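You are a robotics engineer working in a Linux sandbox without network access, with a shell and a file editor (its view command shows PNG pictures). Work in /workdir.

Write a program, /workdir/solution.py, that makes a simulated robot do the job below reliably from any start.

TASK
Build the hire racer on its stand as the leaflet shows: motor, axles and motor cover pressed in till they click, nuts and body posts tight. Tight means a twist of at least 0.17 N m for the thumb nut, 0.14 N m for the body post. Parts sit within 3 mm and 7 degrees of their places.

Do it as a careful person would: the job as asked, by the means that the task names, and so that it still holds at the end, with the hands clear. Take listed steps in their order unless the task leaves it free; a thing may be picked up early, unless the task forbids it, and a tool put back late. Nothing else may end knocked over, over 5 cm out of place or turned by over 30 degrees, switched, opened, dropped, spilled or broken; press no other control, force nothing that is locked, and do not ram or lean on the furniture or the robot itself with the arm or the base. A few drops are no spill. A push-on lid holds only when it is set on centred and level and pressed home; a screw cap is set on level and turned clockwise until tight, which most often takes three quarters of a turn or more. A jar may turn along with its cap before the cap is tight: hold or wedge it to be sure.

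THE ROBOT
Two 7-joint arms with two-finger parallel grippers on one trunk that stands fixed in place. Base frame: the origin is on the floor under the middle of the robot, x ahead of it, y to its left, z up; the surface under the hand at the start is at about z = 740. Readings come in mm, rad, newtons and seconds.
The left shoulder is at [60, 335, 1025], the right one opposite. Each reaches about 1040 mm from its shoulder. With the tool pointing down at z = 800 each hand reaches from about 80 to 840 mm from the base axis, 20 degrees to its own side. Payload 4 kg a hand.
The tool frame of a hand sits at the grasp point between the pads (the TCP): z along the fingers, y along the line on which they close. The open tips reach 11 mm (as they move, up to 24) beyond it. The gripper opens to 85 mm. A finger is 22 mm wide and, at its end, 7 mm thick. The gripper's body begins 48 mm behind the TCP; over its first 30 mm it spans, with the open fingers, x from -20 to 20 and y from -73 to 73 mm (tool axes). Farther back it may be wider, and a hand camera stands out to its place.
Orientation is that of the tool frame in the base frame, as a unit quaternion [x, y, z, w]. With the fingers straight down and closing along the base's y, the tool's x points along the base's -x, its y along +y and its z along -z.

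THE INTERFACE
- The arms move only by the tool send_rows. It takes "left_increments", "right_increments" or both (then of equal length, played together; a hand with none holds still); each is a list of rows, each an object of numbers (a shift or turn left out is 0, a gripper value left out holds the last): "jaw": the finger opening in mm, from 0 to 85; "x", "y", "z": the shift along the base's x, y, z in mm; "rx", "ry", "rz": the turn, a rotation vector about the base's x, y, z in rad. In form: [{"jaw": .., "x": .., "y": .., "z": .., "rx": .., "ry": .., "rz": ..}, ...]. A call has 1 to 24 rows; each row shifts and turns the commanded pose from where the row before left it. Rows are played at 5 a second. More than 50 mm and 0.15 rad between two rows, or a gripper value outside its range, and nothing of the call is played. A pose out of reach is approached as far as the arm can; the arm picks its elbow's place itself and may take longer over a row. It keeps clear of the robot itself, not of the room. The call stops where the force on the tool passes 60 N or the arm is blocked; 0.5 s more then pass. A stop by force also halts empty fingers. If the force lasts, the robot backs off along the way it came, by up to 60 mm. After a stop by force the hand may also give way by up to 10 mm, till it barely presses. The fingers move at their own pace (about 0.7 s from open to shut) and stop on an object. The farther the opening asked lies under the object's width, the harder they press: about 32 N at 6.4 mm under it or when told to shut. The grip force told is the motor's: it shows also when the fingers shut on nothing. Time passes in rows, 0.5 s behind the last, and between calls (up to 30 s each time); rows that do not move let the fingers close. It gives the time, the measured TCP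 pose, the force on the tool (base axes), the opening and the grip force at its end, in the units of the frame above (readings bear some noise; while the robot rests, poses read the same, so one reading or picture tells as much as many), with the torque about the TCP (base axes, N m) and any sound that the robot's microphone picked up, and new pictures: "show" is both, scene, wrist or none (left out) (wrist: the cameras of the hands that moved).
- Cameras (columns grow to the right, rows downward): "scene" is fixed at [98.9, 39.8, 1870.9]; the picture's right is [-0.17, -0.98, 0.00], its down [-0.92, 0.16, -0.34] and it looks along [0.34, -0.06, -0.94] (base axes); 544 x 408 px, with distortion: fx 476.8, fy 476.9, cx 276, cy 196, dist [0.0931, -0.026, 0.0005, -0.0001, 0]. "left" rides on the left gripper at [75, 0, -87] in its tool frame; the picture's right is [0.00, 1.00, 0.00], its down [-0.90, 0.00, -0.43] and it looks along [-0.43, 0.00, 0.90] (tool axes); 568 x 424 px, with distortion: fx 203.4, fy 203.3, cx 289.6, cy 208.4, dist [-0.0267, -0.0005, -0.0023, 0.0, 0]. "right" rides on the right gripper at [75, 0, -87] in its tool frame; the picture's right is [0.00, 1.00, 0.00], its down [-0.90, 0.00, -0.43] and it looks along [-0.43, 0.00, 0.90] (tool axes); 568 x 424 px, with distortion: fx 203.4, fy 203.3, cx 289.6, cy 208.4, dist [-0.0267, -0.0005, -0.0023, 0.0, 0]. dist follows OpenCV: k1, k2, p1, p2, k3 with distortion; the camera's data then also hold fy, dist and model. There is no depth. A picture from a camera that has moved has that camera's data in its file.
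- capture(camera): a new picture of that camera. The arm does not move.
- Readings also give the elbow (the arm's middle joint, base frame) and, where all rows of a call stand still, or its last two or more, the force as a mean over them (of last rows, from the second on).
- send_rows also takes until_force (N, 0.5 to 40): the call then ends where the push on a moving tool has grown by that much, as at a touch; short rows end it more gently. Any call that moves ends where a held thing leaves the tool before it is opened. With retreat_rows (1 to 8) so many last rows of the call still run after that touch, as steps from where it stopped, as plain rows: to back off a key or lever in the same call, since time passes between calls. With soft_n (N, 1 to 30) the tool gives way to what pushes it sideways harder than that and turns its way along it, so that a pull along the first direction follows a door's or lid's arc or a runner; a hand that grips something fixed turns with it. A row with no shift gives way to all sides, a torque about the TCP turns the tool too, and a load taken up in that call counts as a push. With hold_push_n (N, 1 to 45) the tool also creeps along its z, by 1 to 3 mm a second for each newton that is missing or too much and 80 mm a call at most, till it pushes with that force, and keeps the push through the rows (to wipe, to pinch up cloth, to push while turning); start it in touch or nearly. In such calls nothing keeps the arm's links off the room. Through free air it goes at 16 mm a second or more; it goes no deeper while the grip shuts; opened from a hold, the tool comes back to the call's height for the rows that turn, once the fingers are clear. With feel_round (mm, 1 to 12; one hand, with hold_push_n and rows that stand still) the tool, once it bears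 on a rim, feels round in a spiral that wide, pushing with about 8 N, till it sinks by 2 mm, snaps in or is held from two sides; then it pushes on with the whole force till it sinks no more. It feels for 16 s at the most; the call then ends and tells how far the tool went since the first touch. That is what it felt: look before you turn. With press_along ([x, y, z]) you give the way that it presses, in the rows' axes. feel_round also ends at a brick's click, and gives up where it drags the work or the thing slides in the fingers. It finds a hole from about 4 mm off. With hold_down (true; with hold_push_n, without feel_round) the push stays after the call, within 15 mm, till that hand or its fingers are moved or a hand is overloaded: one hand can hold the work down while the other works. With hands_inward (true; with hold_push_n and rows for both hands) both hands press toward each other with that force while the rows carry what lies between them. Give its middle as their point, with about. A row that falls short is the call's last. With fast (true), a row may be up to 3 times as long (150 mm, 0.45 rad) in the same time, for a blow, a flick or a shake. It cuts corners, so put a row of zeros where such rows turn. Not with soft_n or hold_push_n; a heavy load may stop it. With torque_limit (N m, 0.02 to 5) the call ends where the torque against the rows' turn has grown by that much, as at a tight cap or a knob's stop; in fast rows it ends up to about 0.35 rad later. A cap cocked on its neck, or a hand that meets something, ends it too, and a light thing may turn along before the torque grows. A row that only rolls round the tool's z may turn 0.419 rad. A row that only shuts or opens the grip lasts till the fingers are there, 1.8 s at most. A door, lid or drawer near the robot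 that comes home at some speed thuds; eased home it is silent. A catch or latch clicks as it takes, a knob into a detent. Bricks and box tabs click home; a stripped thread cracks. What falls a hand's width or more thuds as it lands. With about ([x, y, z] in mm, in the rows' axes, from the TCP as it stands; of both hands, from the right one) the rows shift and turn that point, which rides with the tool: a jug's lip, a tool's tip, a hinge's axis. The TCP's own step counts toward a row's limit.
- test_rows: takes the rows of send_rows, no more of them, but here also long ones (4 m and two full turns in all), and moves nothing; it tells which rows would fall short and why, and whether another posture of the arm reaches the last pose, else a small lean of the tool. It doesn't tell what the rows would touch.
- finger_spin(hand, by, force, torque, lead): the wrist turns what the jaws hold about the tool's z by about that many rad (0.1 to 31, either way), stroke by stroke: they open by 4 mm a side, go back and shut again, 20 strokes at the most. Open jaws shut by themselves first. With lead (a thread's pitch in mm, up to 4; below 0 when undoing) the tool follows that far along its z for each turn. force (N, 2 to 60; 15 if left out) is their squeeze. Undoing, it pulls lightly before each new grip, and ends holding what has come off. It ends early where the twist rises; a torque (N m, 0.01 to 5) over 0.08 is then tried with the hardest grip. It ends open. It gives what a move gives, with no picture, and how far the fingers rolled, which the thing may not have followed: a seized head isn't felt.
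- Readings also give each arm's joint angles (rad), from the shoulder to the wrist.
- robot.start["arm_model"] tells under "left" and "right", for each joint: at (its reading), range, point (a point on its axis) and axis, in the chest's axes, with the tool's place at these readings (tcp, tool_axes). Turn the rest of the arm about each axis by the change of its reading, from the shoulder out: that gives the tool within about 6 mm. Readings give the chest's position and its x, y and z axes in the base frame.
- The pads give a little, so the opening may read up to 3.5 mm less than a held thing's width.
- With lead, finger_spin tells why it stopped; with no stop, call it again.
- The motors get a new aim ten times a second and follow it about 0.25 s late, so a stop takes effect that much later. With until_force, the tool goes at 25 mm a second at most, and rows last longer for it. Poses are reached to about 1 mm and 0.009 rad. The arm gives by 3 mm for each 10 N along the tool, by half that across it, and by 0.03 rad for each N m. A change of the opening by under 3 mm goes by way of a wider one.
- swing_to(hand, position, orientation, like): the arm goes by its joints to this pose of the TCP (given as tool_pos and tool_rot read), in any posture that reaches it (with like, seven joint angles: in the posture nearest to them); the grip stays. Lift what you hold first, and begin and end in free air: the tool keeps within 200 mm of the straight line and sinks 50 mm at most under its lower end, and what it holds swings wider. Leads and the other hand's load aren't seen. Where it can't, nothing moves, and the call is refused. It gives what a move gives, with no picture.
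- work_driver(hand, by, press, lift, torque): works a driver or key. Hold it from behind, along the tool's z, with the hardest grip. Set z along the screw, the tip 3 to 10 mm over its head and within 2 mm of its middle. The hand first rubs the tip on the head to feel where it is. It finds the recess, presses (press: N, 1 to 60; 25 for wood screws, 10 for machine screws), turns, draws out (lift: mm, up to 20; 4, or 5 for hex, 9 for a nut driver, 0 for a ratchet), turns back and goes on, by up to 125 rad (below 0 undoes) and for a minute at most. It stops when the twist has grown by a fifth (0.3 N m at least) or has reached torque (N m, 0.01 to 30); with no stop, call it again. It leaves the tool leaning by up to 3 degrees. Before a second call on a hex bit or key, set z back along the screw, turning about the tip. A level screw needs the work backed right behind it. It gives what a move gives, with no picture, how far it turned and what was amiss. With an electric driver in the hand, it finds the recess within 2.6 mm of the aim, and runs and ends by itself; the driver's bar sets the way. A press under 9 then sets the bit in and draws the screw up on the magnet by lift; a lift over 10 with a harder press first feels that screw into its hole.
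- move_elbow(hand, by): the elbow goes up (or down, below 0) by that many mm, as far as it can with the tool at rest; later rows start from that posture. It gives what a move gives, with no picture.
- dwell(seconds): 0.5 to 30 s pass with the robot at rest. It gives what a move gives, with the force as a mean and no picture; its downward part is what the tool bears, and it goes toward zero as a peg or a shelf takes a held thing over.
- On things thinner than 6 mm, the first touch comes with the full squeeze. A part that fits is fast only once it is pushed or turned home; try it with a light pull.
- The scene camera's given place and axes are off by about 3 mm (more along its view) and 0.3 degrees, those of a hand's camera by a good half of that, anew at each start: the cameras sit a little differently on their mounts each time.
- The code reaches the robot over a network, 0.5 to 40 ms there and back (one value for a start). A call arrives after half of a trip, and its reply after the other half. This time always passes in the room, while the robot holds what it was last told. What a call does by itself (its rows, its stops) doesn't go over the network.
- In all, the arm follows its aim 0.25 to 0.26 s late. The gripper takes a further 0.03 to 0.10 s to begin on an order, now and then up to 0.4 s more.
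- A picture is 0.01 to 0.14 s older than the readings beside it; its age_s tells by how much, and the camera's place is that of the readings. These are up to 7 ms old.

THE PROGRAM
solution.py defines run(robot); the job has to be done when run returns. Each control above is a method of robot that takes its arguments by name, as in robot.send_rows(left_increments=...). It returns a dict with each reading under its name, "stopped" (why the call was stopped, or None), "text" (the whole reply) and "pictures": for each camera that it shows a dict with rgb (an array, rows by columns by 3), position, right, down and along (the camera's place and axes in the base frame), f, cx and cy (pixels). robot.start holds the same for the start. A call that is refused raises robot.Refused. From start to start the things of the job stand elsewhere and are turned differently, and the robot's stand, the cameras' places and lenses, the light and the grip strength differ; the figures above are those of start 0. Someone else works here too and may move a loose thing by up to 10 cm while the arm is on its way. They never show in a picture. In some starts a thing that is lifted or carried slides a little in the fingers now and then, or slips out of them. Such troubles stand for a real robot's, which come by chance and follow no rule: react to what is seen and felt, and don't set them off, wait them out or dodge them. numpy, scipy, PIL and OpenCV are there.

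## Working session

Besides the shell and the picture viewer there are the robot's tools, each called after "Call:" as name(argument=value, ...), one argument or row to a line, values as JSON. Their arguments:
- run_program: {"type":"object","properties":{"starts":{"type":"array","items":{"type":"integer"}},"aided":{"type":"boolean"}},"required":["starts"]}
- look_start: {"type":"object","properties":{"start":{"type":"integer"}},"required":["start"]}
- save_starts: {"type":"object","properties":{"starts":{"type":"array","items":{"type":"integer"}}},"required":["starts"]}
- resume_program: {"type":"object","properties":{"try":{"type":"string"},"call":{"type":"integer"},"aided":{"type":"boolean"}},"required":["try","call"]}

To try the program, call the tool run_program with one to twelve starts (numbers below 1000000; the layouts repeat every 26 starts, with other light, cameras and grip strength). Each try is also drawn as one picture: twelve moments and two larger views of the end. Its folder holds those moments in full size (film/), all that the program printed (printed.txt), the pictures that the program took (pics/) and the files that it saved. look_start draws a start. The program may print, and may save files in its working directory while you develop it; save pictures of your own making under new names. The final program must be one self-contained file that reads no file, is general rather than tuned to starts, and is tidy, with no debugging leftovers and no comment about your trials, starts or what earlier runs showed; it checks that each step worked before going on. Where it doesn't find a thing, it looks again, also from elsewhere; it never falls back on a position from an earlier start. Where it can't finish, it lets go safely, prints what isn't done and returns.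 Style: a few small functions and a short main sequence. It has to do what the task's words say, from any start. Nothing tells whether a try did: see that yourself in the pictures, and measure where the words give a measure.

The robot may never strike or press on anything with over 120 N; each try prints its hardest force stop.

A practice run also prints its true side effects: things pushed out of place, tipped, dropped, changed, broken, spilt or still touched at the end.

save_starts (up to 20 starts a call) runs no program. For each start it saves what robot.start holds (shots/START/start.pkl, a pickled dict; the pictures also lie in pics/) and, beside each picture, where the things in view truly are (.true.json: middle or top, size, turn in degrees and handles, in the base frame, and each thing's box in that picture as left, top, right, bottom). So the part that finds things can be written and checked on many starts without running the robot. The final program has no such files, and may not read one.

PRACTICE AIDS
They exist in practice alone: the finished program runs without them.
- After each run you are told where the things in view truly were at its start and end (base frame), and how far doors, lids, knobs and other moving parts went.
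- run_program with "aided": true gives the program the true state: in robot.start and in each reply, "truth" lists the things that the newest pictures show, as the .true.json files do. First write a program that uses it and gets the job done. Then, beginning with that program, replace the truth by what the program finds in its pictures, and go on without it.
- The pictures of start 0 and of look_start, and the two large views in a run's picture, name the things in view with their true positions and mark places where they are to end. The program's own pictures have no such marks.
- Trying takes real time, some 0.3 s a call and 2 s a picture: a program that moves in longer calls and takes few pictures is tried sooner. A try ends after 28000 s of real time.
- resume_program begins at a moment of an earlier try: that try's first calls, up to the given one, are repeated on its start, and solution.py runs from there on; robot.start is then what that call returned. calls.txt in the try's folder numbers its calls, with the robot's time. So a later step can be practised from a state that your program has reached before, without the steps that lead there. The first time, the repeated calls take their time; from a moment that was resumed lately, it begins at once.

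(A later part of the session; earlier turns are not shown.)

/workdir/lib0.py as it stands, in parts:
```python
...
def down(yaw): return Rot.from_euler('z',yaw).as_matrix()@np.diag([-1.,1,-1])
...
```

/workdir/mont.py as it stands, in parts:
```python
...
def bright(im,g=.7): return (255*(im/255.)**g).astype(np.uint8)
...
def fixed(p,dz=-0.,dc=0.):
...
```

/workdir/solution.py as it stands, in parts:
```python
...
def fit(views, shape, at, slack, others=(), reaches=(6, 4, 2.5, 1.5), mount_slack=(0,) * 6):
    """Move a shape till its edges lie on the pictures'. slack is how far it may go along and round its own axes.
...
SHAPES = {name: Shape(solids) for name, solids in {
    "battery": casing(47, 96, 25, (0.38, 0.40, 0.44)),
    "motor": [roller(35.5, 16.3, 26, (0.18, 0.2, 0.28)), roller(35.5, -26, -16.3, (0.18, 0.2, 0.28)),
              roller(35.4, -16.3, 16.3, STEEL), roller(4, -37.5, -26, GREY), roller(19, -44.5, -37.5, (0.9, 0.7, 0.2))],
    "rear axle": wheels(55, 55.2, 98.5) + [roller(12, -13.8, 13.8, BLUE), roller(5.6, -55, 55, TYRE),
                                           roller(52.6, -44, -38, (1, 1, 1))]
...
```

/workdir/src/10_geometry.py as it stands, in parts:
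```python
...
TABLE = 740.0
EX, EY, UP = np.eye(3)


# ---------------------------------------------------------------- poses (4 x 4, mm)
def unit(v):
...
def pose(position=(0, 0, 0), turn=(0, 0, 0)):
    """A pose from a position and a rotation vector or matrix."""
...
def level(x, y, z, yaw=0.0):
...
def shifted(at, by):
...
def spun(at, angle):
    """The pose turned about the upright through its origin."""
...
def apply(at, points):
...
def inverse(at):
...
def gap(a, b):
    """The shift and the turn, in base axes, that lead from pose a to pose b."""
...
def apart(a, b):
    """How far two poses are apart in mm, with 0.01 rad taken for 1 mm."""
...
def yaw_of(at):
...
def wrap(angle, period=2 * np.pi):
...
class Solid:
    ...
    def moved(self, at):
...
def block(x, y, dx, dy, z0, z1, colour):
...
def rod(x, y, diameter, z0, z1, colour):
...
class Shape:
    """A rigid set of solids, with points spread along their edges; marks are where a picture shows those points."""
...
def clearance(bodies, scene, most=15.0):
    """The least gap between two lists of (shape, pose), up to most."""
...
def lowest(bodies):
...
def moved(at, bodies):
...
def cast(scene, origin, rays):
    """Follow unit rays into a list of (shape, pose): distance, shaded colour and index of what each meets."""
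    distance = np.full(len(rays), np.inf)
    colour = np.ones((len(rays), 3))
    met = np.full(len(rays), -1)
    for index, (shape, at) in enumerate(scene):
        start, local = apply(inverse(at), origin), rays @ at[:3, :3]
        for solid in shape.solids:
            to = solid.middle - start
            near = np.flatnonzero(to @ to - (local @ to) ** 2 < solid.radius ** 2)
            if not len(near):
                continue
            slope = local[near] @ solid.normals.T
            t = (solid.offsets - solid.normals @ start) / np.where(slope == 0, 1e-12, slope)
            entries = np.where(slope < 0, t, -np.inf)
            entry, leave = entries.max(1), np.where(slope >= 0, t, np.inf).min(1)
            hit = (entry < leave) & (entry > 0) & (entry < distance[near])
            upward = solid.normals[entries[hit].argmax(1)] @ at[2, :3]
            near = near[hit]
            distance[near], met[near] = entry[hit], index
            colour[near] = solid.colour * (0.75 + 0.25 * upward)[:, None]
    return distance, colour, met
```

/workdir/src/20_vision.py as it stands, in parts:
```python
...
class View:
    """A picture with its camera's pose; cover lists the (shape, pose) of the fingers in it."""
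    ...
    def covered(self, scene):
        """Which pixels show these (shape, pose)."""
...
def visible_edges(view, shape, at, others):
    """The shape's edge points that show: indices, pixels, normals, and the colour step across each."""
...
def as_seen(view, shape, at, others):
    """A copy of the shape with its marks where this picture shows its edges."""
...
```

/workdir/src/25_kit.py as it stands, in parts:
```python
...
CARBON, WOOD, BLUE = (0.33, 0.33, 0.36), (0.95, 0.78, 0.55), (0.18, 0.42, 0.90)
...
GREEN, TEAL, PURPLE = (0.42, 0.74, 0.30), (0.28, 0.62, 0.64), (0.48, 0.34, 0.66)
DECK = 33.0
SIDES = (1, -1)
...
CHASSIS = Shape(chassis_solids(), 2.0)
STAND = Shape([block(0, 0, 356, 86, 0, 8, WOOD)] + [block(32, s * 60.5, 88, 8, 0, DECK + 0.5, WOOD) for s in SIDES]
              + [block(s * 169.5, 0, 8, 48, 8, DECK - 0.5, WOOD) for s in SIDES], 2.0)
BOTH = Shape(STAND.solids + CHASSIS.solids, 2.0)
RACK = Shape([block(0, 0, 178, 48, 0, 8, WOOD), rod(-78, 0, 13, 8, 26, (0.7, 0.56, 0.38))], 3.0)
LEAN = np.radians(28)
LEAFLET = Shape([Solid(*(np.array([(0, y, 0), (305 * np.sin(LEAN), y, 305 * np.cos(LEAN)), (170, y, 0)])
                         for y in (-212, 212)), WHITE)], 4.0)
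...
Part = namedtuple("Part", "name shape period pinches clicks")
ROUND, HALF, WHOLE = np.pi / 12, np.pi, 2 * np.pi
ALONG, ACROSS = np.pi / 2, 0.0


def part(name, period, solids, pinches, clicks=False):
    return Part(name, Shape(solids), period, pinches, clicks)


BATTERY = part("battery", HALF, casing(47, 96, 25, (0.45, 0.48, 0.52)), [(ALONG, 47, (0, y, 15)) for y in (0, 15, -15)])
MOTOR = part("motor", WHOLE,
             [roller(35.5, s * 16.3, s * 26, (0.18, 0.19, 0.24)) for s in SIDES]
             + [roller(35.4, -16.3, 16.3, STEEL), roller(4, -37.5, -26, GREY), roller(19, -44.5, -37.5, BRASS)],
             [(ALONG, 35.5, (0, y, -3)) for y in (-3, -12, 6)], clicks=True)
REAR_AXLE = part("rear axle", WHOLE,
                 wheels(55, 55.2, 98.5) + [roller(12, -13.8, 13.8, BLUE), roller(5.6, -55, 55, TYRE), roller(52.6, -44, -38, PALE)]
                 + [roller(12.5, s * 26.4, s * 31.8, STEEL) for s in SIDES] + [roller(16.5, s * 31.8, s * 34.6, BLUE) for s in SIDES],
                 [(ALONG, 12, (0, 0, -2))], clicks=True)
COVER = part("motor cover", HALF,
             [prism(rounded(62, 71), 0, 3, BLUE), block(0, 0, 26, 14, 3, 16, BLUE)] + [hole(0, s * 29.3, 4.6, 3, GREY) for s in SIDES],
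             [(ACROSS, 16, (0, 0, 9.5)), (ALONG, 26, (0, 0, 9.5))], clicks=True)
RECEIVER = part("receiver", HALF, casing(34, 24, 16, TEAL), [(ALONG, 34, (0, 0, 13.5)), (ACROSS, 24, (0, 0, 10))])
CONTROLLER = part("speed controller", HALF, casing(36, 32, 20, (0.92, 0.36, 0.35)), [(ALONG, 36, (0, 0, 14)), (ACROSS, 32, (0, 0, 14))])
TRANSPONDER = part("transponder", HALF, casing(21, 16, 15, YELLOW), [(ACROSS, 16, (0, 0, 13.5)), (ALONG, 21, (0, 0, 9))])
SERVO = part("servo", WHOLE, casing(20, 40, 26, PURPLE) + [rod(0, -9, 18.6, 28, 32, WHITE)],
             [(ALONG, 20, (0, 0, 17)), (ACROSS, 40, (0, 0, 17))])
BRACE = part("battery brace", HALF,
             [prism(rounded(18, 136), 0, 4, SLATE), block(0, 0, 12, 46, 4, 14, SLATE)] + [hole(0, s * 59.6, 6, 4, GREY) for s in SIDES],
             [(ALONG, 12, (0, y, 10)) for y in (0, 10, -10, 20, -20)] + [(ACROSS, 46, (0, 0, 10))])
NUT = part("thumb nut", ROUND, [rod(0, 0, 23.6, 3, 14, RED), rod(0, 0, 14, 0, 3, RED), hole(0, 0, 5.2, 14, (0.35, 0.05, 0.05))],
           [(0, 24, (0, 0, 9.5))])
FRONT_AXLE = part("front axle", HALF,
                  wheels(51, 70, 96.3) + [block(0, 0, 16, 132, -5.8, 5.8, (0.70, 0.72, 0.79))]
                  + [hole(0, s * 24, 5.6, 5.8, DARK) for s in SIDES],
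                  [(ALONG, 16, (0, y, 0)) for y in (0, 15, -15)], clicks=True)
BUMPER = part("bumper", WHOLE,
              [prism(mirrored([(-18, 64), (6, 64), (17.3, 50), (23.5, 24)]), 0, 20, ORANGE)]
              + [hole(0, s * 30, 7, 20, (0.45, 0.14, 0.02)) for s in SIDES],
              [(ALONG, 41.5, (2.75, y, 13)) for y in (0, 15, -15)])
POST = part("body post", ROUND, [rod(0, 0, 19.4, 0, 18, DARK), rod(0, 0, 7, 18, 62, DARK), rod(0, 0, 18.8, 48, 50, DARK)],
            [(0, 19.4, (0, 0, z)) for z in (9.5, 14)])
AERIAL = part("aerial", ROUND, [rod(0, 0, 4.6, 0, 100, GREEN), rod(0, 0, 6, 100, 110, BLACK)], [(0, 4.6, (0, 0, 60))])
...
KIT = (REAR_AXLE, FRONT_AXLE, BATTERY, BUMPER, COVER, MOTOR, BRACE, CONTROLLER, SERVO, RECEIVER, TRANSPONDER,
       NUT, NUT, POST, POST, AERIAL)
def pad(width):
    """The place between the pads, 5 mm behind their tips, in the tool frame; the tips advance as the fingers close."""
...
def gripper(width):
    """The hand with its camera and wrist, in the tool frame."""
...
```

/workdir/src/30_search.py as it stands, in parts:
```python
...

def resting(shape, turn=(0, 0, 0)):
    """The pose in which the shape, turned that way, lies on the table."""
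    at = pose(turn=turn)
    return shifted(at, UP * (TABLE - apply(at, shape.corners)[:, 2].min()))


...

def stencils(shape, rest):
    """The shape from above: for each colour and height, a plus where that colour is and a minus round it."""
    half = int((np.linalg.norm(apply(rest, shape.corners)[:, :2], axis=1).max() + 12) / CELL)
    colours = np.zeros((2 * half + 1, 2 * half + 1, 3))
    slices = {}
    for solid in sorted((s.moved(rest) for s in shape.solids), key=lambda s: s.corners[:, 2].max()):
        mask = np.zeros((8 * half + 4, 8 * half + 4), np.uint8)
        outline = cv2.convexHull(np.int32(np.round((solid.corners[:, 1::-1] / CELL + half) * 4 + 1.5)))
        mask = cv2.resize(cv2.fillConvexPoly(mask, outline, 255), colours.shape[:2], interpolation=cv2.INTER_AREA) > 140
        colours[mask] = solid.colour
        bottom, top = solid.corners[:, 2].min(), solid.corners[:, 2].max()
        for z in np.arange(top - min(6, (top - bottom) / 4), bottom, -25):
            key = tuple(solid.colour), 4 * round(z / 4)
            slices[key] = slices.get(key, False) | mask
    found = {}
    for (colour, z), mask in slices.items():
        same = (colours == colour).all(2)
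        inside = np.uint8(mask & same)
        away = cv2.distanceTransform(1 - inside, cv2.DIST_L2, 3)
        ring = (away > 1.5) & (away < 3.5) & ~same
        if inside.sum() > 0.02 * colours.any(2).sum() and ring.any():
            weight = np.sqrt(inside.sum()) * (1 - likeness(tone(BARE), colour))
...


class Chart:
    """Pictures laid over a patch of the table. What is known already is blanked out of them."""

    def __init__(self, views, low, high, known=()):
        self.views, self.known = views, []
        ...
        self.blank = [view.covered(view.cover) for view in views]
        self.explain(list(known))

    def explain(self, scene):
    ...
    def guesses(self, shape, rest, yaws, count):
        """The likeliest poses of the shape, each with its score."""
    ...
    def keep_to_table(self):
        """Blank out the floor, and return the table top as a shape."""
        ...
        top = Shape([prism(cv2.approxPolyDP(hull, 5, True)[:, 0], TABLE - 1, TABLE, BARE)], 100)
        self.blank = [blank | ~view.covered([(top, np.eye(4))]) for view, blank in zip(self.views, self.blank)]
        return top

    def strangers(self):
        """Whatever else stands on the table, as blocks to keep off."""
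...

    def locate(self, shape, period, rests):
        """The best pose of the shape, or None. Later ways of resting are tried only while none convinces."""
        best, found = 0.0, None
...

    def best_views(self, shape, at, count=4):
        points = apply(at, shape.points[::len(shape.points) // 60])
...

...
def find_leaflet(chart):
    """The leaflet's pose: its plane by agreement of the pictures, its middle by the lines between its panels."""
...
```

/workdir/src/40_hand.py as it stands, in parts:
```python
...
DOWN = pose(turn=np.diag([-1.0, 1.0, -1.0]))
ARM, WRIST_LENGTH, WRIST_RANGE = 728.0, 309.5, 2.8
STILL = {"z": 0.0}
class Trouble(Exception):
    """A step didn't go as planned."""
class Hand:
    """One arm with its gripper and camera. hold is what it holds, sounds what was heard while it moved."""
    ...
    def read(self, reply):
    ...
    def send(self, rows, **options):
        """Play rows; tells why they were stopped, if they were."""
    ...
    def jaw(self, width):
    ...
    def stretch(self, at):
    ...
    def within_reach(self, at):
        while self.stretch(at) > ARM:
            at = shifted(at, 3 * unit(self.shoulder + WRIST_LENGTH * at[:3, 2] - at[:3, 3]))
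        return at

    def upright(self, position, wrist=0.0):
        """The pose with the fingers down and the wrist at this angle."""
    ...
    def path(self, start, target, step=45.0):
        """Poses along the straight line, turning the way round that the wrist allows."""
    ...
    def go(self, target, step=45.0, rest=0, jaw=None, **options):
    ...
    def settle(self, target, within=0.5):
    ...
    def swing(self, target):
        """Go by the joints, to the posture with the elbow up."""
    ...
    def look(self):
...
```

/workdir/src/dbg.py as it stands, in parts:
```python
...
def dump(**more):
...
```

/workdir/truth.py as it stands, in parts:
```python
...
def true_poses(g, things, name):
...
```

```bash
cd /workdir && python3 - <<'E'
p='src/10_geometry.py'; s=open(p).read()
s=s.replace('''        for solid in shape.solids:
            to = solid.middle - start
''','''        to = shape.middle - start
        for solid in shape.solids if (to @ to - (local @ to) ** 2 < shape.radius ** 2).any() else ():
            to = solid.middle - start
''')
s=s.replace('''EX, EY, UP = np.eye(3)
''','''EX, EY, UP = np.eye(3)
ROUND, HALF, WHOLE = np.pi / 12, np.pi, 2 * np.pi
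''')
open(p,'w').write(s)
p='src/25_kit.py'; s=open(p).read()
s=s.replace("ROUND, HALF, WHOLE = np.pi / 12, np.pi, 2 * np.pi\n","")
s=s.replace('''BOTH = Shape(STAND.solids + CHASSIS.solids, 2.0)
RACK = Shape([block(0, 0, 178, 48, 0, 8, WOOD), rod(-78, 0, 13, 8, 26, (0.7, 0.56, 0.38))], 3.0)
''','')
s=s.replace('''def part(name, period, solids, pinches, clicks=False):
    return Part(name, Shape(solids), period, pinches, clicks)


''','''def part(name, period, solids, pinches=(), clicks=False):
    return Part(name, Shape(solids), period, pinches, clicks)


JIG = part("chassis on its stand", WHOLE, STAND.solids + CHASSIS.solids)
RACK = part("rack", WHOLE, [block(0, 0, 178, 48, 0, PLANK, WOOD), rod(-78, 0, 13, PLANK, 26, (0.7, 0.56, 0.38))])
''').replace("DECK = 33.0","DECK, PLANK = 33.0, 8.0").replace("block(0, 0, 356, 86, 0, 8, WOOD)","block(0, 0, 356, 86, 0, PLANK, WOOD)").replace("8, 48, 8, DECK","8, 48, PLANK, DECK")
open(p,'w').write(s)
p='src/30_search.py'; s=open(p).read()
a=s.index('def resting('); b=s.index('def stencils(')
s=s[:a]+'''def flattened(part, at):
    """The nearest pose in which the part lies flat on the table, or the aerial stands in its rack."""
    axis = at[:3, np.abs(at[2, :3]).argmax()]
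    turn = np.cross(axis * np.sign(axis[2]), UP)
    at = pose(at[:3, 3], pose(turn=turn / np.sinc(np.arccos(min(1, abs(axis[2]))) / np.pi))[:3, :3] @ at[:3, :3])
    ground = TABLE + (PLANK if part is AERIAL and at[2, 2] > 0.9 else 0)
    return shifted(at, UP * (ground - lowest([(part.shape, at)])))


def ways_to_lie(part):
    """The right way up, on its sides, and upside down."""
    turns = [0 * EY, EY / 2] + ([] if part.period == ROUND else [EX / 2, -EX / 2, -EY / 2]) + [EY]
    return [flattened(part, pose(turn=turn * np.pi)) for turn in turns]


def refine(views, part, at, others):
    """Fit a part where it lies flat or, if that puts it against something, propped up on that."""
    def fitted(start, rise, tilt):
        turn = 0.0 if part.period == ROUND and abs(start[2, 2]) > 0.7 else 0.1
        return fit(views, part.shape, start, (5, 5, rise, tilt, tilt, turn), others, pivot=pose(part.shape.middle, start[:3, :3].T))

    flat, share = fitted(flattened(part, at), 0, 0.03 * (part is AERIAL))
    if part not in KIT or part is AERIAL or clearance([(part.shape, flat)], others, 2) >= 2:
        return flat, share
    starts = [at] + [shifted(flat, UP * height) for height in (PLANK / 2, PLANK, DECK)]
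    propped, better = max((fitted(start, 4, 0.2) for start in starts), key=lambda found: found[1])
    rise, tilt = gap(flattened(part, propped), propped)
    return (propped, better) if better > share + 0.05 and (rise[2] > 3 or np.linalg.norm(tilt) > 0.15) else (flat, share)


'''+s[b:]
a=s.index('    def locate('); b=s.index('    def best_views(')
s=s[:a]+'''    def locate(self, part, rests):
        """The part's pose, or None. Later ways of resting are tried only while none convinces."""
        best, found, found_share = 0.0, None, 0.0
        for rest in rests:
            yaws = np.arange(0, part.period if abs(rest[2, 2]) > 0.9 else WHOLE, min(ROUND, 6 / part.shape.radius + 0.04))
            for score, at in self.guesses(part.shape, rest, yaws, 5):
                if found_share < 0.5 or score > 0.6 * best / found_share ** 2:
                    at, share = refine(self.best_views(part.shape, at), part, at, self.known)
                    if share > 0.33 and share ** 2 * score > best:
                        best, found, found_share = share ** 2 * score, at, share
            if found_share > 0.5:
                break
        return found

'''+s[b:]
open(p,'w').write(s)
E
cat > src/50_bench.py <<'E'


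# ---------------------------------------------------------------- the bench: what is where, and ways between

class Thing:
    """A loose part and where it was last seen. sure is false once it has to be sought again."""

    def __init__(self, part):
        self.part, self.at, self.sure = part, None, False


class Bench:
    """Both hands and all that is known of the table. built lists (shape, pose in car axes)."""

    def __init__(self, robot):
        self.hands = [Hand(robot, side) for side in ("left", "right")]
        self.hand = self.hands[0]
        self.things = [Thing(part) for part in KIT]
        self.car = self.table = self.leaflet = None
        self.fixed, self.strangers, self.built = [], [], []

    def racer(self):
        return [(CHASSIS, self.car)] + moved(self.car, self.built)

    def scene(self, but=None):
        loose = [(thing.part.shape, thing.at) for thing in self.things if thing.sure and thing is not but]
        return [(LEAFLET, self.leaflet)] + self.fixed + self.strangers + self.racer() + loose

    def room(self, bodies, but=None, most=15.0):
        """The gap between these (shape, pose) and all else, the table too."""
        return clearance(bodies, self.scene(but), min(most, lowest(bodies) - TABLE + 2))

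    def use(self, hand):
        """One hand works at a time; the other waits at its side."""
        if hand is not self.hand:
            self.travel(self.hand, self.hand.home)
            self.hand = hand

    def travel(self, hand, target, jaw=None):
        """Go up, across and down, by the lowest way that keeps clear of everything."""
        self.use(hand)
        load = hand.fingers(max(hand.width, jaw or 0)) + ([(hand.hold.thing.part.shape, hand.hold.at)] if hand.hold else [])
        for index, stop in enumerate(self.route(hand, target, load)):
            if index == 1 or apart(hand.at, stop) > 3:
                stopped = hand.go(stop, jaw=jaw if index == 1 else None)
                if stopped or apart(hand.at, stop) > 20:
                    raise Trouble(f"the {hand.side} hand didn't get through: {stopped or 'out of reach'}")

    def route(self, hand, target, load):
        scene = self.scene() + [body for other in self.hands if other is not hand for body in moved(other.at, other.fingers())]
        far = np.linalg.norm((target - hand.at)[:2, 3]) > 100
        best, best_gap = None, 3.0
        for height, behind in itertools.product((75, 100, 135, 180, 290) if far else (25, 50, 75, 100, 135, 180), (np.inf, 0, -120)):
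            ends = [hand.within_reach(shifted(at, UP * max(0, TABLE + height - lowest(moved(at, load))))) for at in (hand.at, target)]
            inner = [shifted(at, EX * min(0, self.leaflet[0, 3] + behind - at[0, 3])) for at in ends]
            stops = [ends[0], *inner, ends[1]]
            gap_ = 14.0
            for at in (at for a, b in zip(stops, stops[1:]) for at in hand.path(a, b, 20)):
                gap_ = clearance(moved(at, load), scene, gap_)
                if gap_ <= best_gap:
                    break
            if gap_ > best_gap:
                best, best_gap = [stops[0]] + [b for a, b in zip(stops, stops[1:]) if apart(a, b) > 0.1] + [target], gap_
            if best_gap >= 14:
                break
        if best is None:
            raise Trouble(f"the {hand.side} hand finds no free way")
        return best

    def view_from(self, hand, at):
        """A picture from this pose, or from as much higher as it takes to keep clear."""
        while self.room(moved(hand.within_reach(at), hand.fingers())) < 15:
            at = shifted(at, UP * 15)
        self.travel(hand, hand.within_reach(at))
        return hand.look()

    def free_places(self, part, near):
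        """Places on the table with room round them, the nearest first."""
        spots = np.mgrid[200:800:25, -500:501:25].reshape(2, -1).T
        inside = (spots @ self.table.normals[:-2, :2].T - self.table.offsets[:-2]).max(1) < -35 - part.shape.radius / 2
        spots = spots[inside & (spots[:, 0] < self.leaflet[0, 3] - 100)]
        for spot in sorted(spots, key=lambda spot: sum(np.linalg.norm(spot - at[:2, 3]) ** 2 for at in near)):
            yield shifted(ways_to_lie(part)[0], (*spot, 0))


def survey(bench, wrist):
    """Picture the whole table from above with both hands."""
    views = []
    for hand in bench.hands:
        for x, y in ((400, 420), (400, 150), (650, 150), (650, 420)):
            hand.go(hand.upright((x, y * hand.sign, 1040), wrist))
            views.append(hand.look())
        hand.go(hand.home)
    return Chart(views, (150, -750), (1000, 750))


def take_stock(bench, wrist):
    """Find all loose parts and, the first time, the stand, the rack and the leaflet."""
    chart = survey(bench, wrist)
    if bench.car is None:
        bench.leaflet = find_leaflet(chart)
    bench.table = chart.keep_to_table()
    chart.explain([(LEAFLET, bench.leaflet)])
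    if bench.car is None:
        car, rack = (chart.locate(part, ways_to_lie(part)[:1]) for part in (JIG, RACK))
        if car is None or rack is None:
            raise Trouble("the stand or the rack wasn't found")
        bench.car, bench.fixed = car, [(STAND, car), (RACK.shape, rack)]
    chart.known += bench.fixed
    chart.explain(bench.racer())
    for thing in bench.things:
        at = chart.locate(thing.part, ways_to_lie(thing.part))
        thing.sure = at is not None
        if thing.sure:
            thing.at = at
            chart.explain([(thing.part.shape, at)])
    chart.explain(bench.fixed)
    bench.strangers = chart.strangers()


def calibrate(bench, hand):
    """Find how the camera sits on the hand, and the chassis with it, from four sides."""
    along = np.sign((hand.shoulder - bench.car[:3, 3]) @ bench.car[:3, 0])
    views = [bench.view_from(hand, hand.upright(apply(bench.car, (along * x, 0, 125)), wrist) @ pose((-35, 0, 0)))
             for x, wrist in ((110, 2.3), (20, 0.8), (100, -0.8), (20, -2.3))]
    for reaches in ((5, 3, 2, 1.5), (1.5, 1.5)):
        car, share = fit(views, CHASSIS, bench.car, (5, 5, 0, 0, 0, 0.05), bench.fixed + moved(bench.car, bench.built), reaches,
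                         mount_slack=(2, 2, 2, 0.005, 0.005, 0.005))
        if share < 0.3:
            raise Trouble("the chassis doesn't show as expected")
        bench.car, hand.mount = car, inverse(views[0].tool) @ views[0].at


def seek(bench, thing):
    """Look for a part round where it was, and then over the whole table."""
    thing.sure = False
    if thing.at is not None:
        hand = min(bench.hands, key=lambda hand: hand.stretch(hand.upright(thing.at[:3, 3])) - 100 * (hand is bench.hand))
        bench.travel(hand, hand.at, jaw=85)
        views = [bench.view_from(hand, hand.upright((*thing.at[:2, 3], TABLE + 170), wrist)) for wrist in (-2, 0, 2)]
        rests = ways_to_lie(thing.part)
        for hidden in (bench.racer(), []):
            chart = Chart(views, thing.at[:2, 3] - 260, thing.at[:2, 3] + 260)
            chart.blank_outside(bench.table)
            chart.known += bench.fixed + ([] if hidden else bench.racer())
            chart.explain([(LEAFLET, bench.leaflet)] + hidden + [(t.part.shape, t.at) for t in bench.things if t.sure])
            at = chart.locate(thing.part, rests if hidden else [shifted(rest, UP * z) for z in (DECK + 4, 60) for rest in rests])
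            if at is not None:
                thing.at, thing.sure = at, True
                return
    for wrist in (0.0, 2.7):
        if not thing.sure:
            bench.travel(bench.hand, bench.hand.home, jaw=85)
            take_stock(bench, wrist)
    if not thing.sure:
        raise Trouble(f"the {thing.part.name} wasn't found")
E
python3 - <<'E'
p='/workdir/src/30_search.py'; s=open(p).read()
s=s.replace('''        self.blank = [blank | ~view.covered([(top, np.eye(4))]) for view, blank in zip(self.views, self.blank)]
        return top
''','''        self.blank_outside(top)
        return top

    def blank_outside(self, table):
        self.blank = [blank | ~view.covered([(table, np.eye(4))]) for view, blank in zip(self.views, self.blank)]
''')
s=s.replace('''    def __init__(self, views, low, high, known=()):''','''    def __init__(self, views, low, high):''').replace('''        self.explain(list(known))
''','')
open(p,'w').write(s)
p='/workdir/src/40_hand.py'; s=open(p).read()
s=s.replace('''        while self.stretch(at) > ARM:
            at = shifted(at, 3 * unit(self.shoulder + WRIST_LENGTH * at[:3, 2] - at[:3, 3]))
        return at''','''        """The pose, drawn in level towards the shoulder as far as it takes."""
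        out = at[:3, 3] - WRIST_LENGTH * at[:3, 2] - self.shoulder
        excess = np.hypot(*out[:2]) - np.sqrt(max(0, ARM ** 2 - out[2] ** 2))
        return shifted(at, -max(0, excess) * unit(out * (1, 1, 0)))''')
open(p,'w').write(s)
E
cat > src/60_grasp.py <<'E'


# ---------------------------------------------------------------- picking up and putting down

Grasp = namedtuple("Grasp", "hand thing tool grip width opening end")
LEANS = np.radians([0, 12, -12, 22, -22, 32, -32, 45, -45, 60, -60, 75, -75, 90, -90, 120, -120])


class Hold:
    """A thing in the fingers: their opening, its pose in the tool frame, and its outline as the camera saw it."""

    def __init__(self, thing, width, at, seen):
        self.thing, self.width, self.at, self.seen = thing, width, at, seen


def pinched(tool, at, grip, width):
    """Where a part at that pose lies in the tool frame once the fingers have centred it and set it square."""
    shift, turn = gap(np.eye(4), inverse(tool @ pad(width)) @ at @ grip)
    return pad(width) @ pose(shift * (1, 0, 1), turn * (0, 1, 0)) @ inverse(grip)


def opening_at(bench, tool, width, thing):
    """The opening that leaves the fingers most room at this pose, and that room."""
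    best = (width + 6, -np.inf)
    for margin in (8, 5.5, 3.5):
        if best[1] < margin - 1:
            room = bench.room(moved(tool, [(gripper(round(width + 2 * margin)), np.eye(4))]), thing, margin - 1)
            best = max(best, (width + 2 * margin, room), key=lambda option: option[1])
    return best


def pinches(thing, leaning):
    """Every way to take the thing: a first cost, the tool's pose, the pads' pose on the part and the width."""
    part = thing.part
    yaws = np.arange(0, WHOLE, ROUND if part.period == ROUND else HALF)
    for (rank, (closing, width, point)), yaw in itertools.product(enumerate(part.pinches), yaws):
        for lean, roll in itertools.product(LEANS, (0, 0.15, -0.15, 0.27, -0.27)) if leaning else [(0, 0)]:
            grip = level(*point, closing + yaw) @ DOWN @ pose(turn=EY * lean)
            tool = thing.at @ grip @ pose(turn=EX * roll) @ inverse(pad(width))
            if tool[2, 2] < -0.45 and abs(tool[2, 1]) < 0.45 and not (roll and part.period == ROUND):
                sunk = TABLE + 2 - lowest(moved(tool, [(gripper(round(width)), np.eye(4))]))
                if sunk < 5:
                    cost = 1.5 * rank + 6 * np.arccos(min(1, -tool[2, 2])) + 20 * abs(roll)
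                    yield cost, shifted(tool, UP * max(0, sunk)), grip, width


def end_cost(bench, hand, thing, held, width, end):
    """The cost of leaving a held thing at that pose."""
    tool = end @ inverse(held)
    strain = hand.strain(tool) + (np.inf if tool[2, 2] > -0.45 else 0)
    if np.isinf(strain):
        return strain
    room = opening_at(bench, tool, width, thing)[1]
    return np.inf if room < -0.5 else strain + max(0, 3 - room)


def plan_grasp(bench, thing, ends, leaning=False):
    """The easiest grasp from which the same hand can leave the thing at one of these poses, or None."""
    options = [(cost + hand.strain(tool) + 2 * (hand is not bench.hand), hand, tool, grip, width)
               for cost, tool, grip, width in pinches(thing, leaning) for hand in bench.hands]
    best, best_cost = None, np.inf
    for cost, hand, tool, grip, width in sorted(options, key=lambda option: option[0]):
        if cost >= best_cost:
            break
        held = pinched(tool, thing.at, grip, width)
        reached = sorted((end for end in ends if np.isfinite(hand.strain(end @ inverse(held)))),
                         key=lambda end: abs(hand.wrist(end @ inverse(held)) - hand.wrist(tool)))
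        if not reached:
            continue
        opening, room = opening_at(bench, tool, width, thing)
        fingers = hand.fingers(opening)
        if room < 1 or any(bench.room(moved(tool @ pose((0, 0, -back)), fingers), thing, 1) < 1 for back in (15, 30, 50)) \
                or clearance(moved(tool, fingers), [(thing.part.shape, thing.at)], 0.5) < 0:
            continue
        cost += 1.5 * max(0, 5 - room)
        for end in reached[:6]:
            total = cost + end_cost(bench, hand, thing, held, width, end) if cost < best_cost else np.inf
            if total < best_cost - 0.5:
                best, best_cost = Grasp(hand, thing, tool, grip, width, opening, end), total
    return best


def plan_direct(bench, thing, seat):
    """A grasp that takes the thing straight to its seat: only from lying true, and with the hand upright."""
    seats = [spun(bench.car @ pose(seat), turn) for turn in np.arange(0, WHOLE, thing.part.period)]
    if thing.part is AERIAL:
        return plan_grasp(bench, thing, seats) or plan_grasp(bench, thing, seats, leaning=True)
    if thing.at[2, 2] > 0.9 and apart(flattened(thing.part, thing.at), thing.at) < 1:
        return plan_grasp(bench, thing, seats)
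    return None


def good_places(bench, thing, seat):
    """Lists of poses, each at one free place, from which the thing can go straight to its seat."""
    was, target = thing.at, bench.car @ pose(seat)
    for place in bench.free_places(thing.part, [was, target]):
        poses = []
        for at in (spun(place, yaw_of(bench.car) + turn) for turn in np.arange(0, WHOLE, HALF / 4)):
            if clearance([(thing.part.shape, at)], bench.scene(thing), 32) >= 32:
                thing.at = at
                poses += [at] if (poses and thing.part.period == ROUND) or plan_direct(bench, thing, seat) else []
                thing.at = was
        if poses:
            yield poses


def plan_aside(bench, thing, seat):
    """A grasp, with the hand leaning if need be, that takes the thing to a better place."""
    for poses in itertools.islice(good_places(bench, thing, seat), 0, 30, 3):
        grasp = plan_grasp(bench, thing, poses, leaning=True)
        if grasp:
            return grasp
    raise Trouble(f"there is no way to take the {thing.part.name}")


def close_views(bench, hand, tool, count, jaw=None):
    """Pictures of what the fingers would hold at this pose."""
    offsets = [(-60, 20, -65), (-10, -20, -70), (-60, -20, -65), (-10, 20, -70), (25, 0, -80), (-30, 0, -120), (0, 0, -100), (0, 0, -150)]
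    poses = [at for at in (tool @ pose(offset) for offset in offsets)
             if hand.stretch(at) < ARM + 3 and bench.room(moved(at, hand.fingers(jaw))) >= 12]
    views = []
    for at in poses[:count]:
        bench.travel(hand, at, jaw if not views else None)
        views.append(hand.look())
    return views


def confirm(bench, grasp):
    """Look at the thing from close by, and seek it if it has gone. True if it was about where expected."""
    thing, was = grasp.thing, grasp.thing.at
    views, others = close_views(bench, grasp.hand, grasp.tool, 2, grasp.opening), bench.scene(thing)
    found = [refine(views, thing.part, spun(was, turn), others) for turn in np.arange(0, thing.part.period, HALF / 2)]
    thing.at, share = max(found, key=lambda option: option[1] + 0.03 * (option is found[0]))
    if share < 0.42:
        thing.at = was
        seek(bench, thing)
    return share >= 0.42 and np.linalg.norm(gap(was, thing.at)[0]) < 15


def way_in(bench, tool, bodies, thing):
    """The nearest pose back along the fingers where these bodies on the tool stand free."""
    poses = [tool @ pose((0, 0, -back)) for back in (30, 45, 60, 75, 90)]
    return next((at for at in poses if bench.room(moved(at, bodies), thing, 8) >= 8), poses[-1])


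def reach_in(bench, hand, tool, opening, thing=None):
    """Bring the open fingers gently down round something."""
    above = way_in(bench, tool, hand.fingers(opening), thing)
    bench.travel(hand, above, opening)
    hand.settle(above, 0.8)
    hand.go(tool, 5, until_force=5)
    if apart(hand.at, tool) > 4:
        hand.go(above, 10)
        raise Trouble("the fingers met something on their way down")
    hand.settle(tool, 0.8)


def way_out(bench, hand):
    """The level shift that frees a held part from under the chassis or from beside something else."""
    thing = hand.hold.thing
    bodies, scene = moved(hand.at, [(thing.part.shape, hand.hold.at)]), bench.scene(thing)

    def room(shift, heights):
        return min(clearance(moved(pose(shift + UP * height), bodies), scene, 3) for height in heights)

    ways = [np.array((np.cos(angle), np.sin(angle), 0)) for angle in np.arange(0, WHOLE, HALF / 6)]
    shifts = [np.zeros(3)] + [way * length for length in (4, 8, 14, 22, 32) for way in ways]
    tight = min(2, room(shifts[0], [3]) - 0.5)
    return next((shift for shift in shifts if room(shift, range(12, 60, 6)) >= 2.5 and room(shift / 2, [3]) >= tight
                 and room(shift, [3]) >= tight and bench.room(moved(shifted(hand.at, shift + 3 * UP), hand.fingers()), thing) > 0.5), shifts[0])


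def pick_up(bench, grasp):
    hand, thing = grasp.hand, grasp.thing
    reach_in(bench, hand, grasp.tool, grasp.opening, thing)
    hand.jaw(0)
    if abs(hand.width - grasp.width) > 3.5:
        thing.sure = False
        raise Trouble(f"the fingers missed the {thing.part.name}")
    view = hand.look()
    held = pinched(view.tool, thing.at, grasp.grip, grasp.width)
    hand.hold = Hold(thing, hand.width, held, as_seen(view, thing.part.shape, view.tool @ held, bench.scene(thing)))
    thing.sure = False
    shift = way_out(bench, hand)
    if shift.any():
        hand.go(shifted(hand.at, 3 * UP), 3)
        hand.go(shifted(hand.at, shift), 5, until_force=6)
    if hand.go(hand.within_reach(shifted(hand.at, 30 * UP)), 5, until_force=10):
        raise Trouble(f"the {thing.part.name} caught on something")


def follow_slide(hold, view, others):
    """Compare the held part with its picture at the grip, and take up any slide or tipping between the pads."""
    at, pivot = view.tool @ hold.at, inverse(hold.at) @ pad(hold.width)

    def trial(slide, tip):
        start = at @ pivot @ pose(UP * slide, EY * tip) @ inverse(pivot)
        found, share = fit([view], hold.seen, start, (1.5, 0.3, 4, 0.005, 0.08, 0.005), others, (4, 2, 1.5), pivot)
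        shift, turn = gap(np.eye(4), inverse(at @ pivot) @ found @ pivot)
        return share - 0.02 * np.linalg.norm((shift[0], shift[2] / (3 if shift[2] > 0 else 1), turn[1] * 20)), found

    still = fit([view], hold.seen, at, (0.1, 0.3, 0.1, 0.003, 0.001, 0.003), others, (1.5,), pivot)[1]
    if still < 0.7:
        share, found = max((trial(*start) for start in itertools.product((0, 4, 8), (0, 0.1, -0.1, 0.22, -0.22))), key=lambda t: t[0])
        if max(share, still) < 0.3:
            raise Trouble(f"the {hold.thing.part.name} has shifted in the fingers")
        if share > still + 0.1:
            hold.at = inverse(view.tool) @ found


def let_go(bench, hand):
    """Open the fingers as far as there is room, and draw them back."""
    hold, hand.hold = hand.hold, None
    hand.jaw(min(85, opening_at(bench, hand.at, hand.width, hold and hold.thing)[0]))
    hand.go(hand.within_reach(hand.at @ pose((0, 0, -50))), 15)


def put_down(bench, hand, place):
    hold, thing = hand.hold, hand.hold.thing
    bench.travel(hand, shifted(place, 30 * UP) @ inverse(hold.at))
    try:
        follow_slide(hold, hand.look(), bench.scene())
    except Trouble:
        hand.hold = hold if hand.width > 1 else None
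    tool = place @ inverse(hold.at)
    hand.go(shifted(tool, 15 * UP))
    hand.go(shifted(tool, -5 * UP), 2, until_force=4)
    thing.at = flattened(thing.part, hand.at @ hold.at)
    let_go(bench, hand)
    thing.sure = True


def fetch(bench, part, seat):
    """Get such a part into a hand that can take it to the seat, by way of a better place if need be."""
    for _ in range(10):
        things = [thing for thing in bench.things if thing.part is part]
        thing = min(things, key=lambda thing: (not thing.sure, not (thing.sure and plan_direct(bench, thing, seat))))
        if not thing.sure:
            seek(bench, thing)
        elif confirm(bench, plan_direct(bench, thing, seat) or plan_aside(bench, thing, seat)):
            direct = plan_direct(bench, thing, seat)
            grasp = direct or plan_aside(bench, thing, seat)
            pick_up(bench, grasp)
            if direct:
                return grasp.hand, pose(seat, UP * (yaw_of(grasp.end) - yaw_of(bench.car)))
            put_down(bench, grasp.hand, grasp.end)
    raise Trouble(f"the {part.name} couldn't be fetched")
E
cat > src/70_build.py <<'E'


# ---------------------------------------------------------------- building

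PROBES = ((0, 0), (1.2, 0), (-1.2, 0), (0, 1.2), (0, -1.2), (2.4, 0), (-2.4, 0))
STROKE = 2 * WRIST_RANGE


def follow_car(bench, view, others):
    """The chassis has a little play on its stand: take up where it is now."""
    car, share = fit([view], CHASSIS, bench.car, (1, 1, 0, 0, 0, 0.01), others, (2.5, 1.5))
    if share > 0.3:
        bench.car = car


def height_over(bench, hand, seat):
    return (inverse(bench.car @ seat) @ hand.at @ hand.hold.at)[2, 3]


def offer(bench, hand, seat):
    """Lower the held part till it touches, time after time with a slightly different aim; yields the free fall left."""
    hold, shape = hand.hold, hand.hold.thing.part.shape
    entry = next((height for height in range(50, 0, -1)
                  if clearance([(shape, bench.car @ shifted(seat, UP * height))], bench.racer(), 3) < 3), 0)

    def aim(height, probe=(0, 0)):
        return bench.car @ shifted(seat, UP * height) @ inverse(hold.at) @ pose((*probe, 0))

    for probe in PROBES:
        bench.travel(hand, aim(entry + 18))
        view = hand.look()
        follow_slide(hold, view, bench.scene())
        follow_car(bench, view, [(shape, view.tool @ hold.at)] + [body for body in bench.scene() if body[0] is not CHASSIS])
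        if opening_at(bench, aim(0), hold.width, None)[1] < -1:
            break
        hand.go(aim(entry + 1, probe), 10)
        hand.settle(aim(entry + 1, probe), 0.35)
        hand.go(shifted(hand.at, -UP * (entry + 4)), 1.5, until_force=3)
        yield entry - height_over(bench, hand, seat)
        hand.go(shifted(hand.at, UP * (entry + 5 - height_over(bench, hand, seat))), 4)
    raise Trouble(f"the {hold.thing.part.name} won't go in")


def push(hand, force):
    hand.send([STILL] * 6, hold_push_n=force, press_along=[0, 0, -1])


def check_seated(bench, hand, part, tool, seat, slack):
    """Look at a part that was let go at its seat: how far it is off, in car axes, or None if it isn't there."""
    views = close_views(bench, hand, tool, 1)
    others = [body for body in bench.scene() if body[0] is not part.shape]
    at, share = fit(views, part.shape, bench.car @ seat, slack, others, (4, 2, 1.5))
    return gap(seat, inverse(bench.car) @ at) if share > 0.25 else None


def record(bench, thing, seat):
    bench.things.remove(thing)
    bench.built.append((thing.part.shape, seat))


def press_in(bench, part, place):
    """Set a part into its place and press it home; those that click must be heard to."""
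    hand, seat = fetch(bench, part, place)
    thing, hand.sounds = hand.hold.thing, []
    for sunk in offer(bench, hand, seat):
        clicked = False
        for force in (20, 35) if part.clicks else (8,):
            if not clicked and (sunk > 7 or height_over(bench, hand, seat) < 3.5):
                push(hand, force)
            clicked = any("snap" in sound or "click" in sound for sound in hand.sounds)
        if clicked if part.clicks else height_over(bench, hand, seat) < 2:
            break
    tool = hand.at
    thing.at = bench.car @ seat
    let_go(bench, hand)
    thing.sure = True
    off = check_seated(bench, hand, part, tool, seat, (1.5, 1.5, 1.5, 0.03, 0.03, 0.03))
    if not part.clicks and (off is None or np.linalg.norm(off[0]) > 4 or np.linalg.norm(off[1]) > 0.15):
        thing.sure = False
        raise Trouble(f"the {part.name} doesn't sit right")
    record(bench, thing, seat)


def wound_back(bench, hand, part, place):
    """The hand round a nut or post at its place, with the wrist ready for a whole stroke."""
    _, width, point = part.pinches[0]
    return hand.upright(apply(bench.car, place) + UP * (point[2] + 1 + pad(width)[2, 3]), -hand.sign * WRIST_RANGE)


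def run_down(bench, hand, part, place, strokes):
    """Turn with a light grip, stroke by stroke, till it is snug."""
    width, start = part.pinches[0][1], wound_back(bench, hand, part, place)
    for _ in range(strokes):
        hand.jaw(width + 9)
        hand.turn(-WRIST_RANGE - hand.sign * (hand.roll + wrap(hand.wrist(hand.at) - hand.roll)))
        hand.settle(start, 0.8)
        hand.jaw(width - 2)
        if hand.turn(STROKE, sink=0.7, torque_limit=0.08):
            break


def start_thread(bench, part, place, strokes):
    """Set a nut or post on its stud, turn it under a light push till the thread takes, and run it some way down."""
    hand, seat = fetch(bench, part, place)
    thing = hand.hold.thing
    seat = pose(place, UP * (yaw_of(wound_back(bench, hand, part, place) @ hand.hold.at) - yaw_of(bench.car)))
    for _ in offer(bench, hand, seat):
        hand.turn(2, 0.14, hold_push_n=4)
        hand.turn(STROKE - 2, 0.3, hold_push_n=4, torque_limit=0.1)
        if height_over(bench, hand, seat) < 6.5:
            break
    hand.hold = None
    run_down(bench, hand, part, place, strokes)
    let_go(bench, hand)
    record(bench, thing, pose(place))


def tighten(bench, part, place, torque):
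    """Run a nut or post home and turn it till the twist has risen to the torque."""
    hand = min(bench.hands, key=lambda hand: hand.strain(wound_back(bench, hand, part, place)) + (hand is not bench.hand))
    start = wound_back(bench, hand, part, place)
    reach_in(bench, hand, start, part.pinches[0][1] + 12)
    run_down(bench, hand, part, place, 3)
    for _ in range(4):
        hand.settle(pose(start[:3, 3], hand.upright(start[:3, 3], hand.wrist(hand.at))[:3, :3]), 1)
        reply = hand.read(hand.robot.finger_spin(hand=hand.side, by=4, force=15, torque=torque, lead=0.8))
        if "rose to the torque" in reply["text"]:
            break
    else:
        raise Trouble(f"the {part.name} won't tighten")
    tool = hand.at
    let_go(bench, hand)
    off = check_seated(bench, hand, part, tool, pose(place), (0.3, 0.3, 4, 0, 0, 0))
    if off is None or off[0][2] > 2.5:
        raise Trouble(f"the {part.name} isn't down")


def recover(bench, place):
    """Empty the working hand after a trouble: what it still holds goes back on the table."""
    hand = bench.hand
    hold, hand.hold = hand.hold, None
    if hold and hand.width > 1.5:
        hand.hold, hold.width = hold, hand.width
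        for poses in good_places(bench, hold.thing, place):
            at = min(poses, key=lambda at: end_cost(bench, hand, hold.thing, hold.at, hold.width, at))
            if np.isfinite(end_cost(bench, hand, hold.thing, hold.at, hold.width, at)):
                return put_down(bench, hand, at)
    if hold:
        hold.thing.at = hand.at @ hold.at
    let_go(bench, hand)
E
cat > src/90_main.py <<'E'


# ---------------------------------------------------------------- the job

NEAR_NUT, FAR_NUT, NEAR_POST, FAR_POST = (-50, 59.5, 62), (-50, -59.5, 62), (148, 30, 53), (148, -30, 53)
NUT_TORQUE, POST_TORQUE = 0.22, 0.19

# The leaflet's steps. One nut alone would tip the brace, so both are run most of the way down before either is tightened.
STEPS = [
    (press_in, BATTERY, (-50, 0, DECK)),
    (press_in, MOTOR, (-110, 0, 52)),
    (press_in, REAR_AXLE, (-147, 0, 54)),
    (press_in, COVER, (-127, 0, 71.5)),
    (press_in, RECEIVER, (16, -31, DECK)),
    (press_in, CONTROLLER, (16, 29, DECK)),
    (press_in, TRANSPONDER, (62, 43, DECK)),
    (press_in, SERVO, (72, 0, DECK)),
    (press_in, BRACE, (-50, 0, 58)),
    (start_thread, NUT, NEAR_NUT, 3),
    (start_thread, NUT, FAR_NUT, 3),
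    (tighten, NUT, FAR_NUT, NUT_TORQUE),
    (tighten, NUT, NEAR_NUT, NUT_TORQUE),
    (tighten, NUT, FAR_NUT, NUT_TORQUE),
    (press_in, FRONT_AXLE, (108, 0, 52)),
    (press_in, BUMPER, (148, 0, DECK)),
    (start_thread, POST, NEAR_POST, 2),
    (tighten, POST, NEAR_POST, POST_TORQUE),
    (start_thread, POST, FAR_POST, 2),
    (tighten, POST, FAR_POST, POST_TORQUE),
    (press_in, AERIAL, (60, -43, DECK)),
]


def get_ready(bench):
    for hand in bench.hands:
        hand.swing(hand.upright((400, 420 * hand.sign, 1040), 2.7))
    for wrist in (2.7, 0.0, -2.7):
        try:
            take_stock(bench, wrist)
            break
        except Trouble as trouble:
            print(f"{trouble}; looking again")
    else:
        raise Trouble("the stand wasn't found")
    for hand in bench.hands[::-1]:
        calibrate(bench, hand)


def persist(bench, action, part, place, *more):
    """Do one step, starting it afresh after each trouble."""
    for _ in range(6):
        try:
            if bench.hand.hold:
                recover(bench, place)
            return action(bench, part, place, *more)
        except Trouble as trouble:
            print(f"{trouble}; trying again")
            if not bench.hand.hold:
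                recover(bench, place)
    raise Trouble(f"the {part.name} can't be fitted")


def run(robot):
    bench, todo = Bench(robot), list(STEPS)
    try:
        get_ready(bench)
        while todo:
            persist(bench, *todo[0])
            todo.pop(0)
        print("the racer is built")
    except (Trouble, robot.Refused) as trouble:
        print(f"{trouble}; not done: {', '.join(dict.fromkeys(step[1].name for step in todo))}")
    try:
        if bench.hand.hold:
            recover(bench, todo[0][2])
        if bench.car is not None:
            bench.travel(bench.hand, bench.hand.home)
    except (Trouble, robot.Refused) as trouble:
        print(f"the hand couldn't be cleared: {trouble}")
E
cat > dev.py <<'E'
import glob,sys,pickle,time,types,os
for f in sorted(glob.glob('/workdir/src/[0-9]*.py')): exec(compile(open(f).read(),f,'exec'))
from mont import montage,save,bright
def overlay(view,scene,zoom=4,box=None,pad=12,others=[]):
    P=[]
    for k,(sh,at) in enumerate(scene):
        o=scene[:k]+scene[k+1:]+others
        i,px,n,st=visible_edges(view,sh,at,o); P.append(px)
    P=np.vstack(P)
    if box is None:
        if not len(P): return np.zeros((10,10,3),np.uint8)
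        box=(*np.maximum(P.min(0)-pad,0).astype(int),*(P.max(0)+pad).astype(int))
    im=view.rgb[box[1]:box[3],box[0]:box[2]].astype(np.uint8)
    if zoom>20: zoom=zoom/max(im.shape[:2])
    im=bright(cv2.resize(im,None,fx=zoom,fy=zoom,interpolation=cv2.INTER_CUBIC))
    for q in (P-box[:2]+.5)*zoom-.5: cv2.circle(im,tuple(np.round(q*16).astype(int).tolist()),12,(0,255,0),-1,cv2.LINE_AA,4)
    return im
def mk(s,d=None):
    L=s['lens']; rgb=s['rgb'] if 'rgb' in s else cv2.imread(f"{d}/pics/{s['call']:03d}_{s['side']}.png")[...,::-1]
    v=View(dict(rgb=rgb,f=L[0,0],fy=L[1,1],cx=L[0,2],cy=L[1,2],dist=s['dist']),s['tool'],inverse(s['tool'])@s['at'],[(gripper(round(s['width'])),s['tool'])])
    v.side=s['side']; v.t=s['t']; v.tag=s['tag']; v.width=s['width']; v.s=s; return v
def loadrun(d,pick=None):
    D=pickle.load(open(d+'/shots.pkl','rb'))
    return [mk(s,d) for k,s in enumerate(D['shots']) if pick is None or k in pick],D
class Fake:
    Refused=KeyError
    def __init__(self,s): self.start=pickle.load(open(f'/workdir/shots/{s}/start.pkl','rb'))
def fmt(a): return np.round(np.r_[a[:3, 3], np.degrees(Rotation.from_matrix(a[:3, :3]).as_rotvec())], 1).tolist()
PARTS={p.name:p for p in KIT}; SHAPES={p.name:p.shape for p in KIT}
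np.set_printoptions(precision=2,suppress=True,linewidth=160)
E
cat > t.py <<'E'
import dev
from dev import *
from truth import *
for s in map(int,sys.argv[1:]):
    V,D=loadrun(f'runs/009_start{s}'); T=things(s); t0=time.time()
    b=Bench(Fake(s)); dev.survey=lambda bench,w: Chart(V,(150,-750),(1000,750))
    take_stock(b,0); line=[]
    for t in b.things:
        tp=true_poses(globals(),T,t.part.name)
        if not t.sure: line.append(t.part.name+' MISSING'); continue
        e=min((t.at[:3,3]-p[:3,3] for p in tp),key=np.linalg.norm); ey=np.degrees(wrap(yaw_of(t.at)-yaw_of(tp[0]),t.part.period)) if t.part.period>1 else 0
        if np.linalg.norm(e)>5 or abs(ey)>6 or t.at[2,2]<.995: line.append(f"{t.part.name} {e.round()} {ey:.0f} tilt {np.degrees(np.arccos(min(1,t.at[2,2]))):.0f}")
    print(s,round(time.time()-t0),fmt(b.fixed[1][1]),[(x.middle[:2].round().tolist()) for x,_ in b.strangers],line,flush=True)
    pickle.dump(dict(car=b.car,leaflet=b.leaflet,rack=b.fixed[1][1],table=b.table.solids[0].low,strangers=[x.solids[0].low for x,_ in b.strangers]),open(f'v/bench{s}.pkl','wb'))
E
export OMP_NUM_THREADS=1 OPENBLAS_NUM_THREADS=1; python3 t.py 0 1 2 3 4 5 > /tmp/a.txt 2>&1 & python3 t.py 6 7 8 9 10 11 > /tmp/b.txt 2>&1; wait; cat /tmp/a.txt /tmp/b.txt
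```

```text
0 29 [609.1, -342.4, 740.0, -0.0, -0.0, -95.3] [[873.0, -531.0]] ['transponder [-3. -0.  0.] 12 tilt 0', 'aerial [-51.  36.  -5.] 0 tilt 90']
1 35 [645.8, -260.2, 740.0, 0.0, 0.0, 89.4] [[924.0, -426.0]] ['battery [-4. -2. 24.] -55 tilt 180', 'aerial [-7.  2.  0.] 0 tilt 2']
2 34 [563.6, -252.1, 740.0, -0.0, -0.0, -91.4] [[303.0, -704.0], [820.0, -419.0], [846.0, 588.0]] ['rear axle [-1. -1.  0.] -180 tilt 0', 'speed controller [ 1.  3. 19.] 87 tilt 180', 'transponder [-2.  2. 14.] -12 tilt 180', 'aerial [ -0.  -1. 102.] 0 tilt 178']
3 56 [657.9, -286.4, 740.0, 0.0, 0.0, 75.9] [[924.0, -426.0]] ['transponder [-3. -3.  0.] -86 tilt 0']
4 49 [662.5, -316.2, 740.0, 0.0, 0.0, 85.6] [[918.0, -444.0], [915.0, -384.0]] ['front axle [-5. -1.  0.] 0 tilt 90', 'transponder [0. 0. 0.] -6 tilt 0', 'aerial [  1.  -2. 102.] 0 tilt 179']
5 30 [675.1, -362.2, 740.0, 0.0, 0.0, -88.8] [[921.0, -531.0]] ['aerial [  4.   1. 102.] 0 tilt 175']
6 30 [723.4, -325.4, 740.0, 0.0, 0.0, -86.6] [[921.0, -489.0]] ['transponder [-1.  0.  0.] -13 tilt 0']
7 28 [661.8, -412.1, 740.0, -0.0, -0.0, -92.7] [[924.0, -528.0]] ['aerial [-62. 109.  -5.] 0 tilt 90']
8 41 [621.8, -291.8, 740.0, 0.0, 0.0, -89.5] [[363.0, -722.0], [932.0, -476.0]] ['rear axle [ 2. -5.  0.] 1 tilt 0', 'thumb nut [ 4. -4.  0.] 0 tilt 0', 'thumb nut [ 3. -5.  0.] 0 tilt 0', 'body post [ 2. -4.  3.] 0 tilt 1', 'aerial [  3.  -4. 102.] 0 tilt 178']
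9 28 [663.6, -457.4, 740.0, 0.0, 0.0, -82.8] [[926.0, -562.0]] ['aerial [-44. 105.  -4.] 0 tilt 91']
10 29 [495.2, -428.7, 740.0, -0.0, -0.0, -98.4] [[767.0, -573.0], [801.0, 435.0]] ['aerial [  1.  -1. 102.] 0 tilt 178']
11 30 [676.3, -401.0, 740.0, -0.0, -0.0, -107.1] [[923.0, -528.0]] []
```

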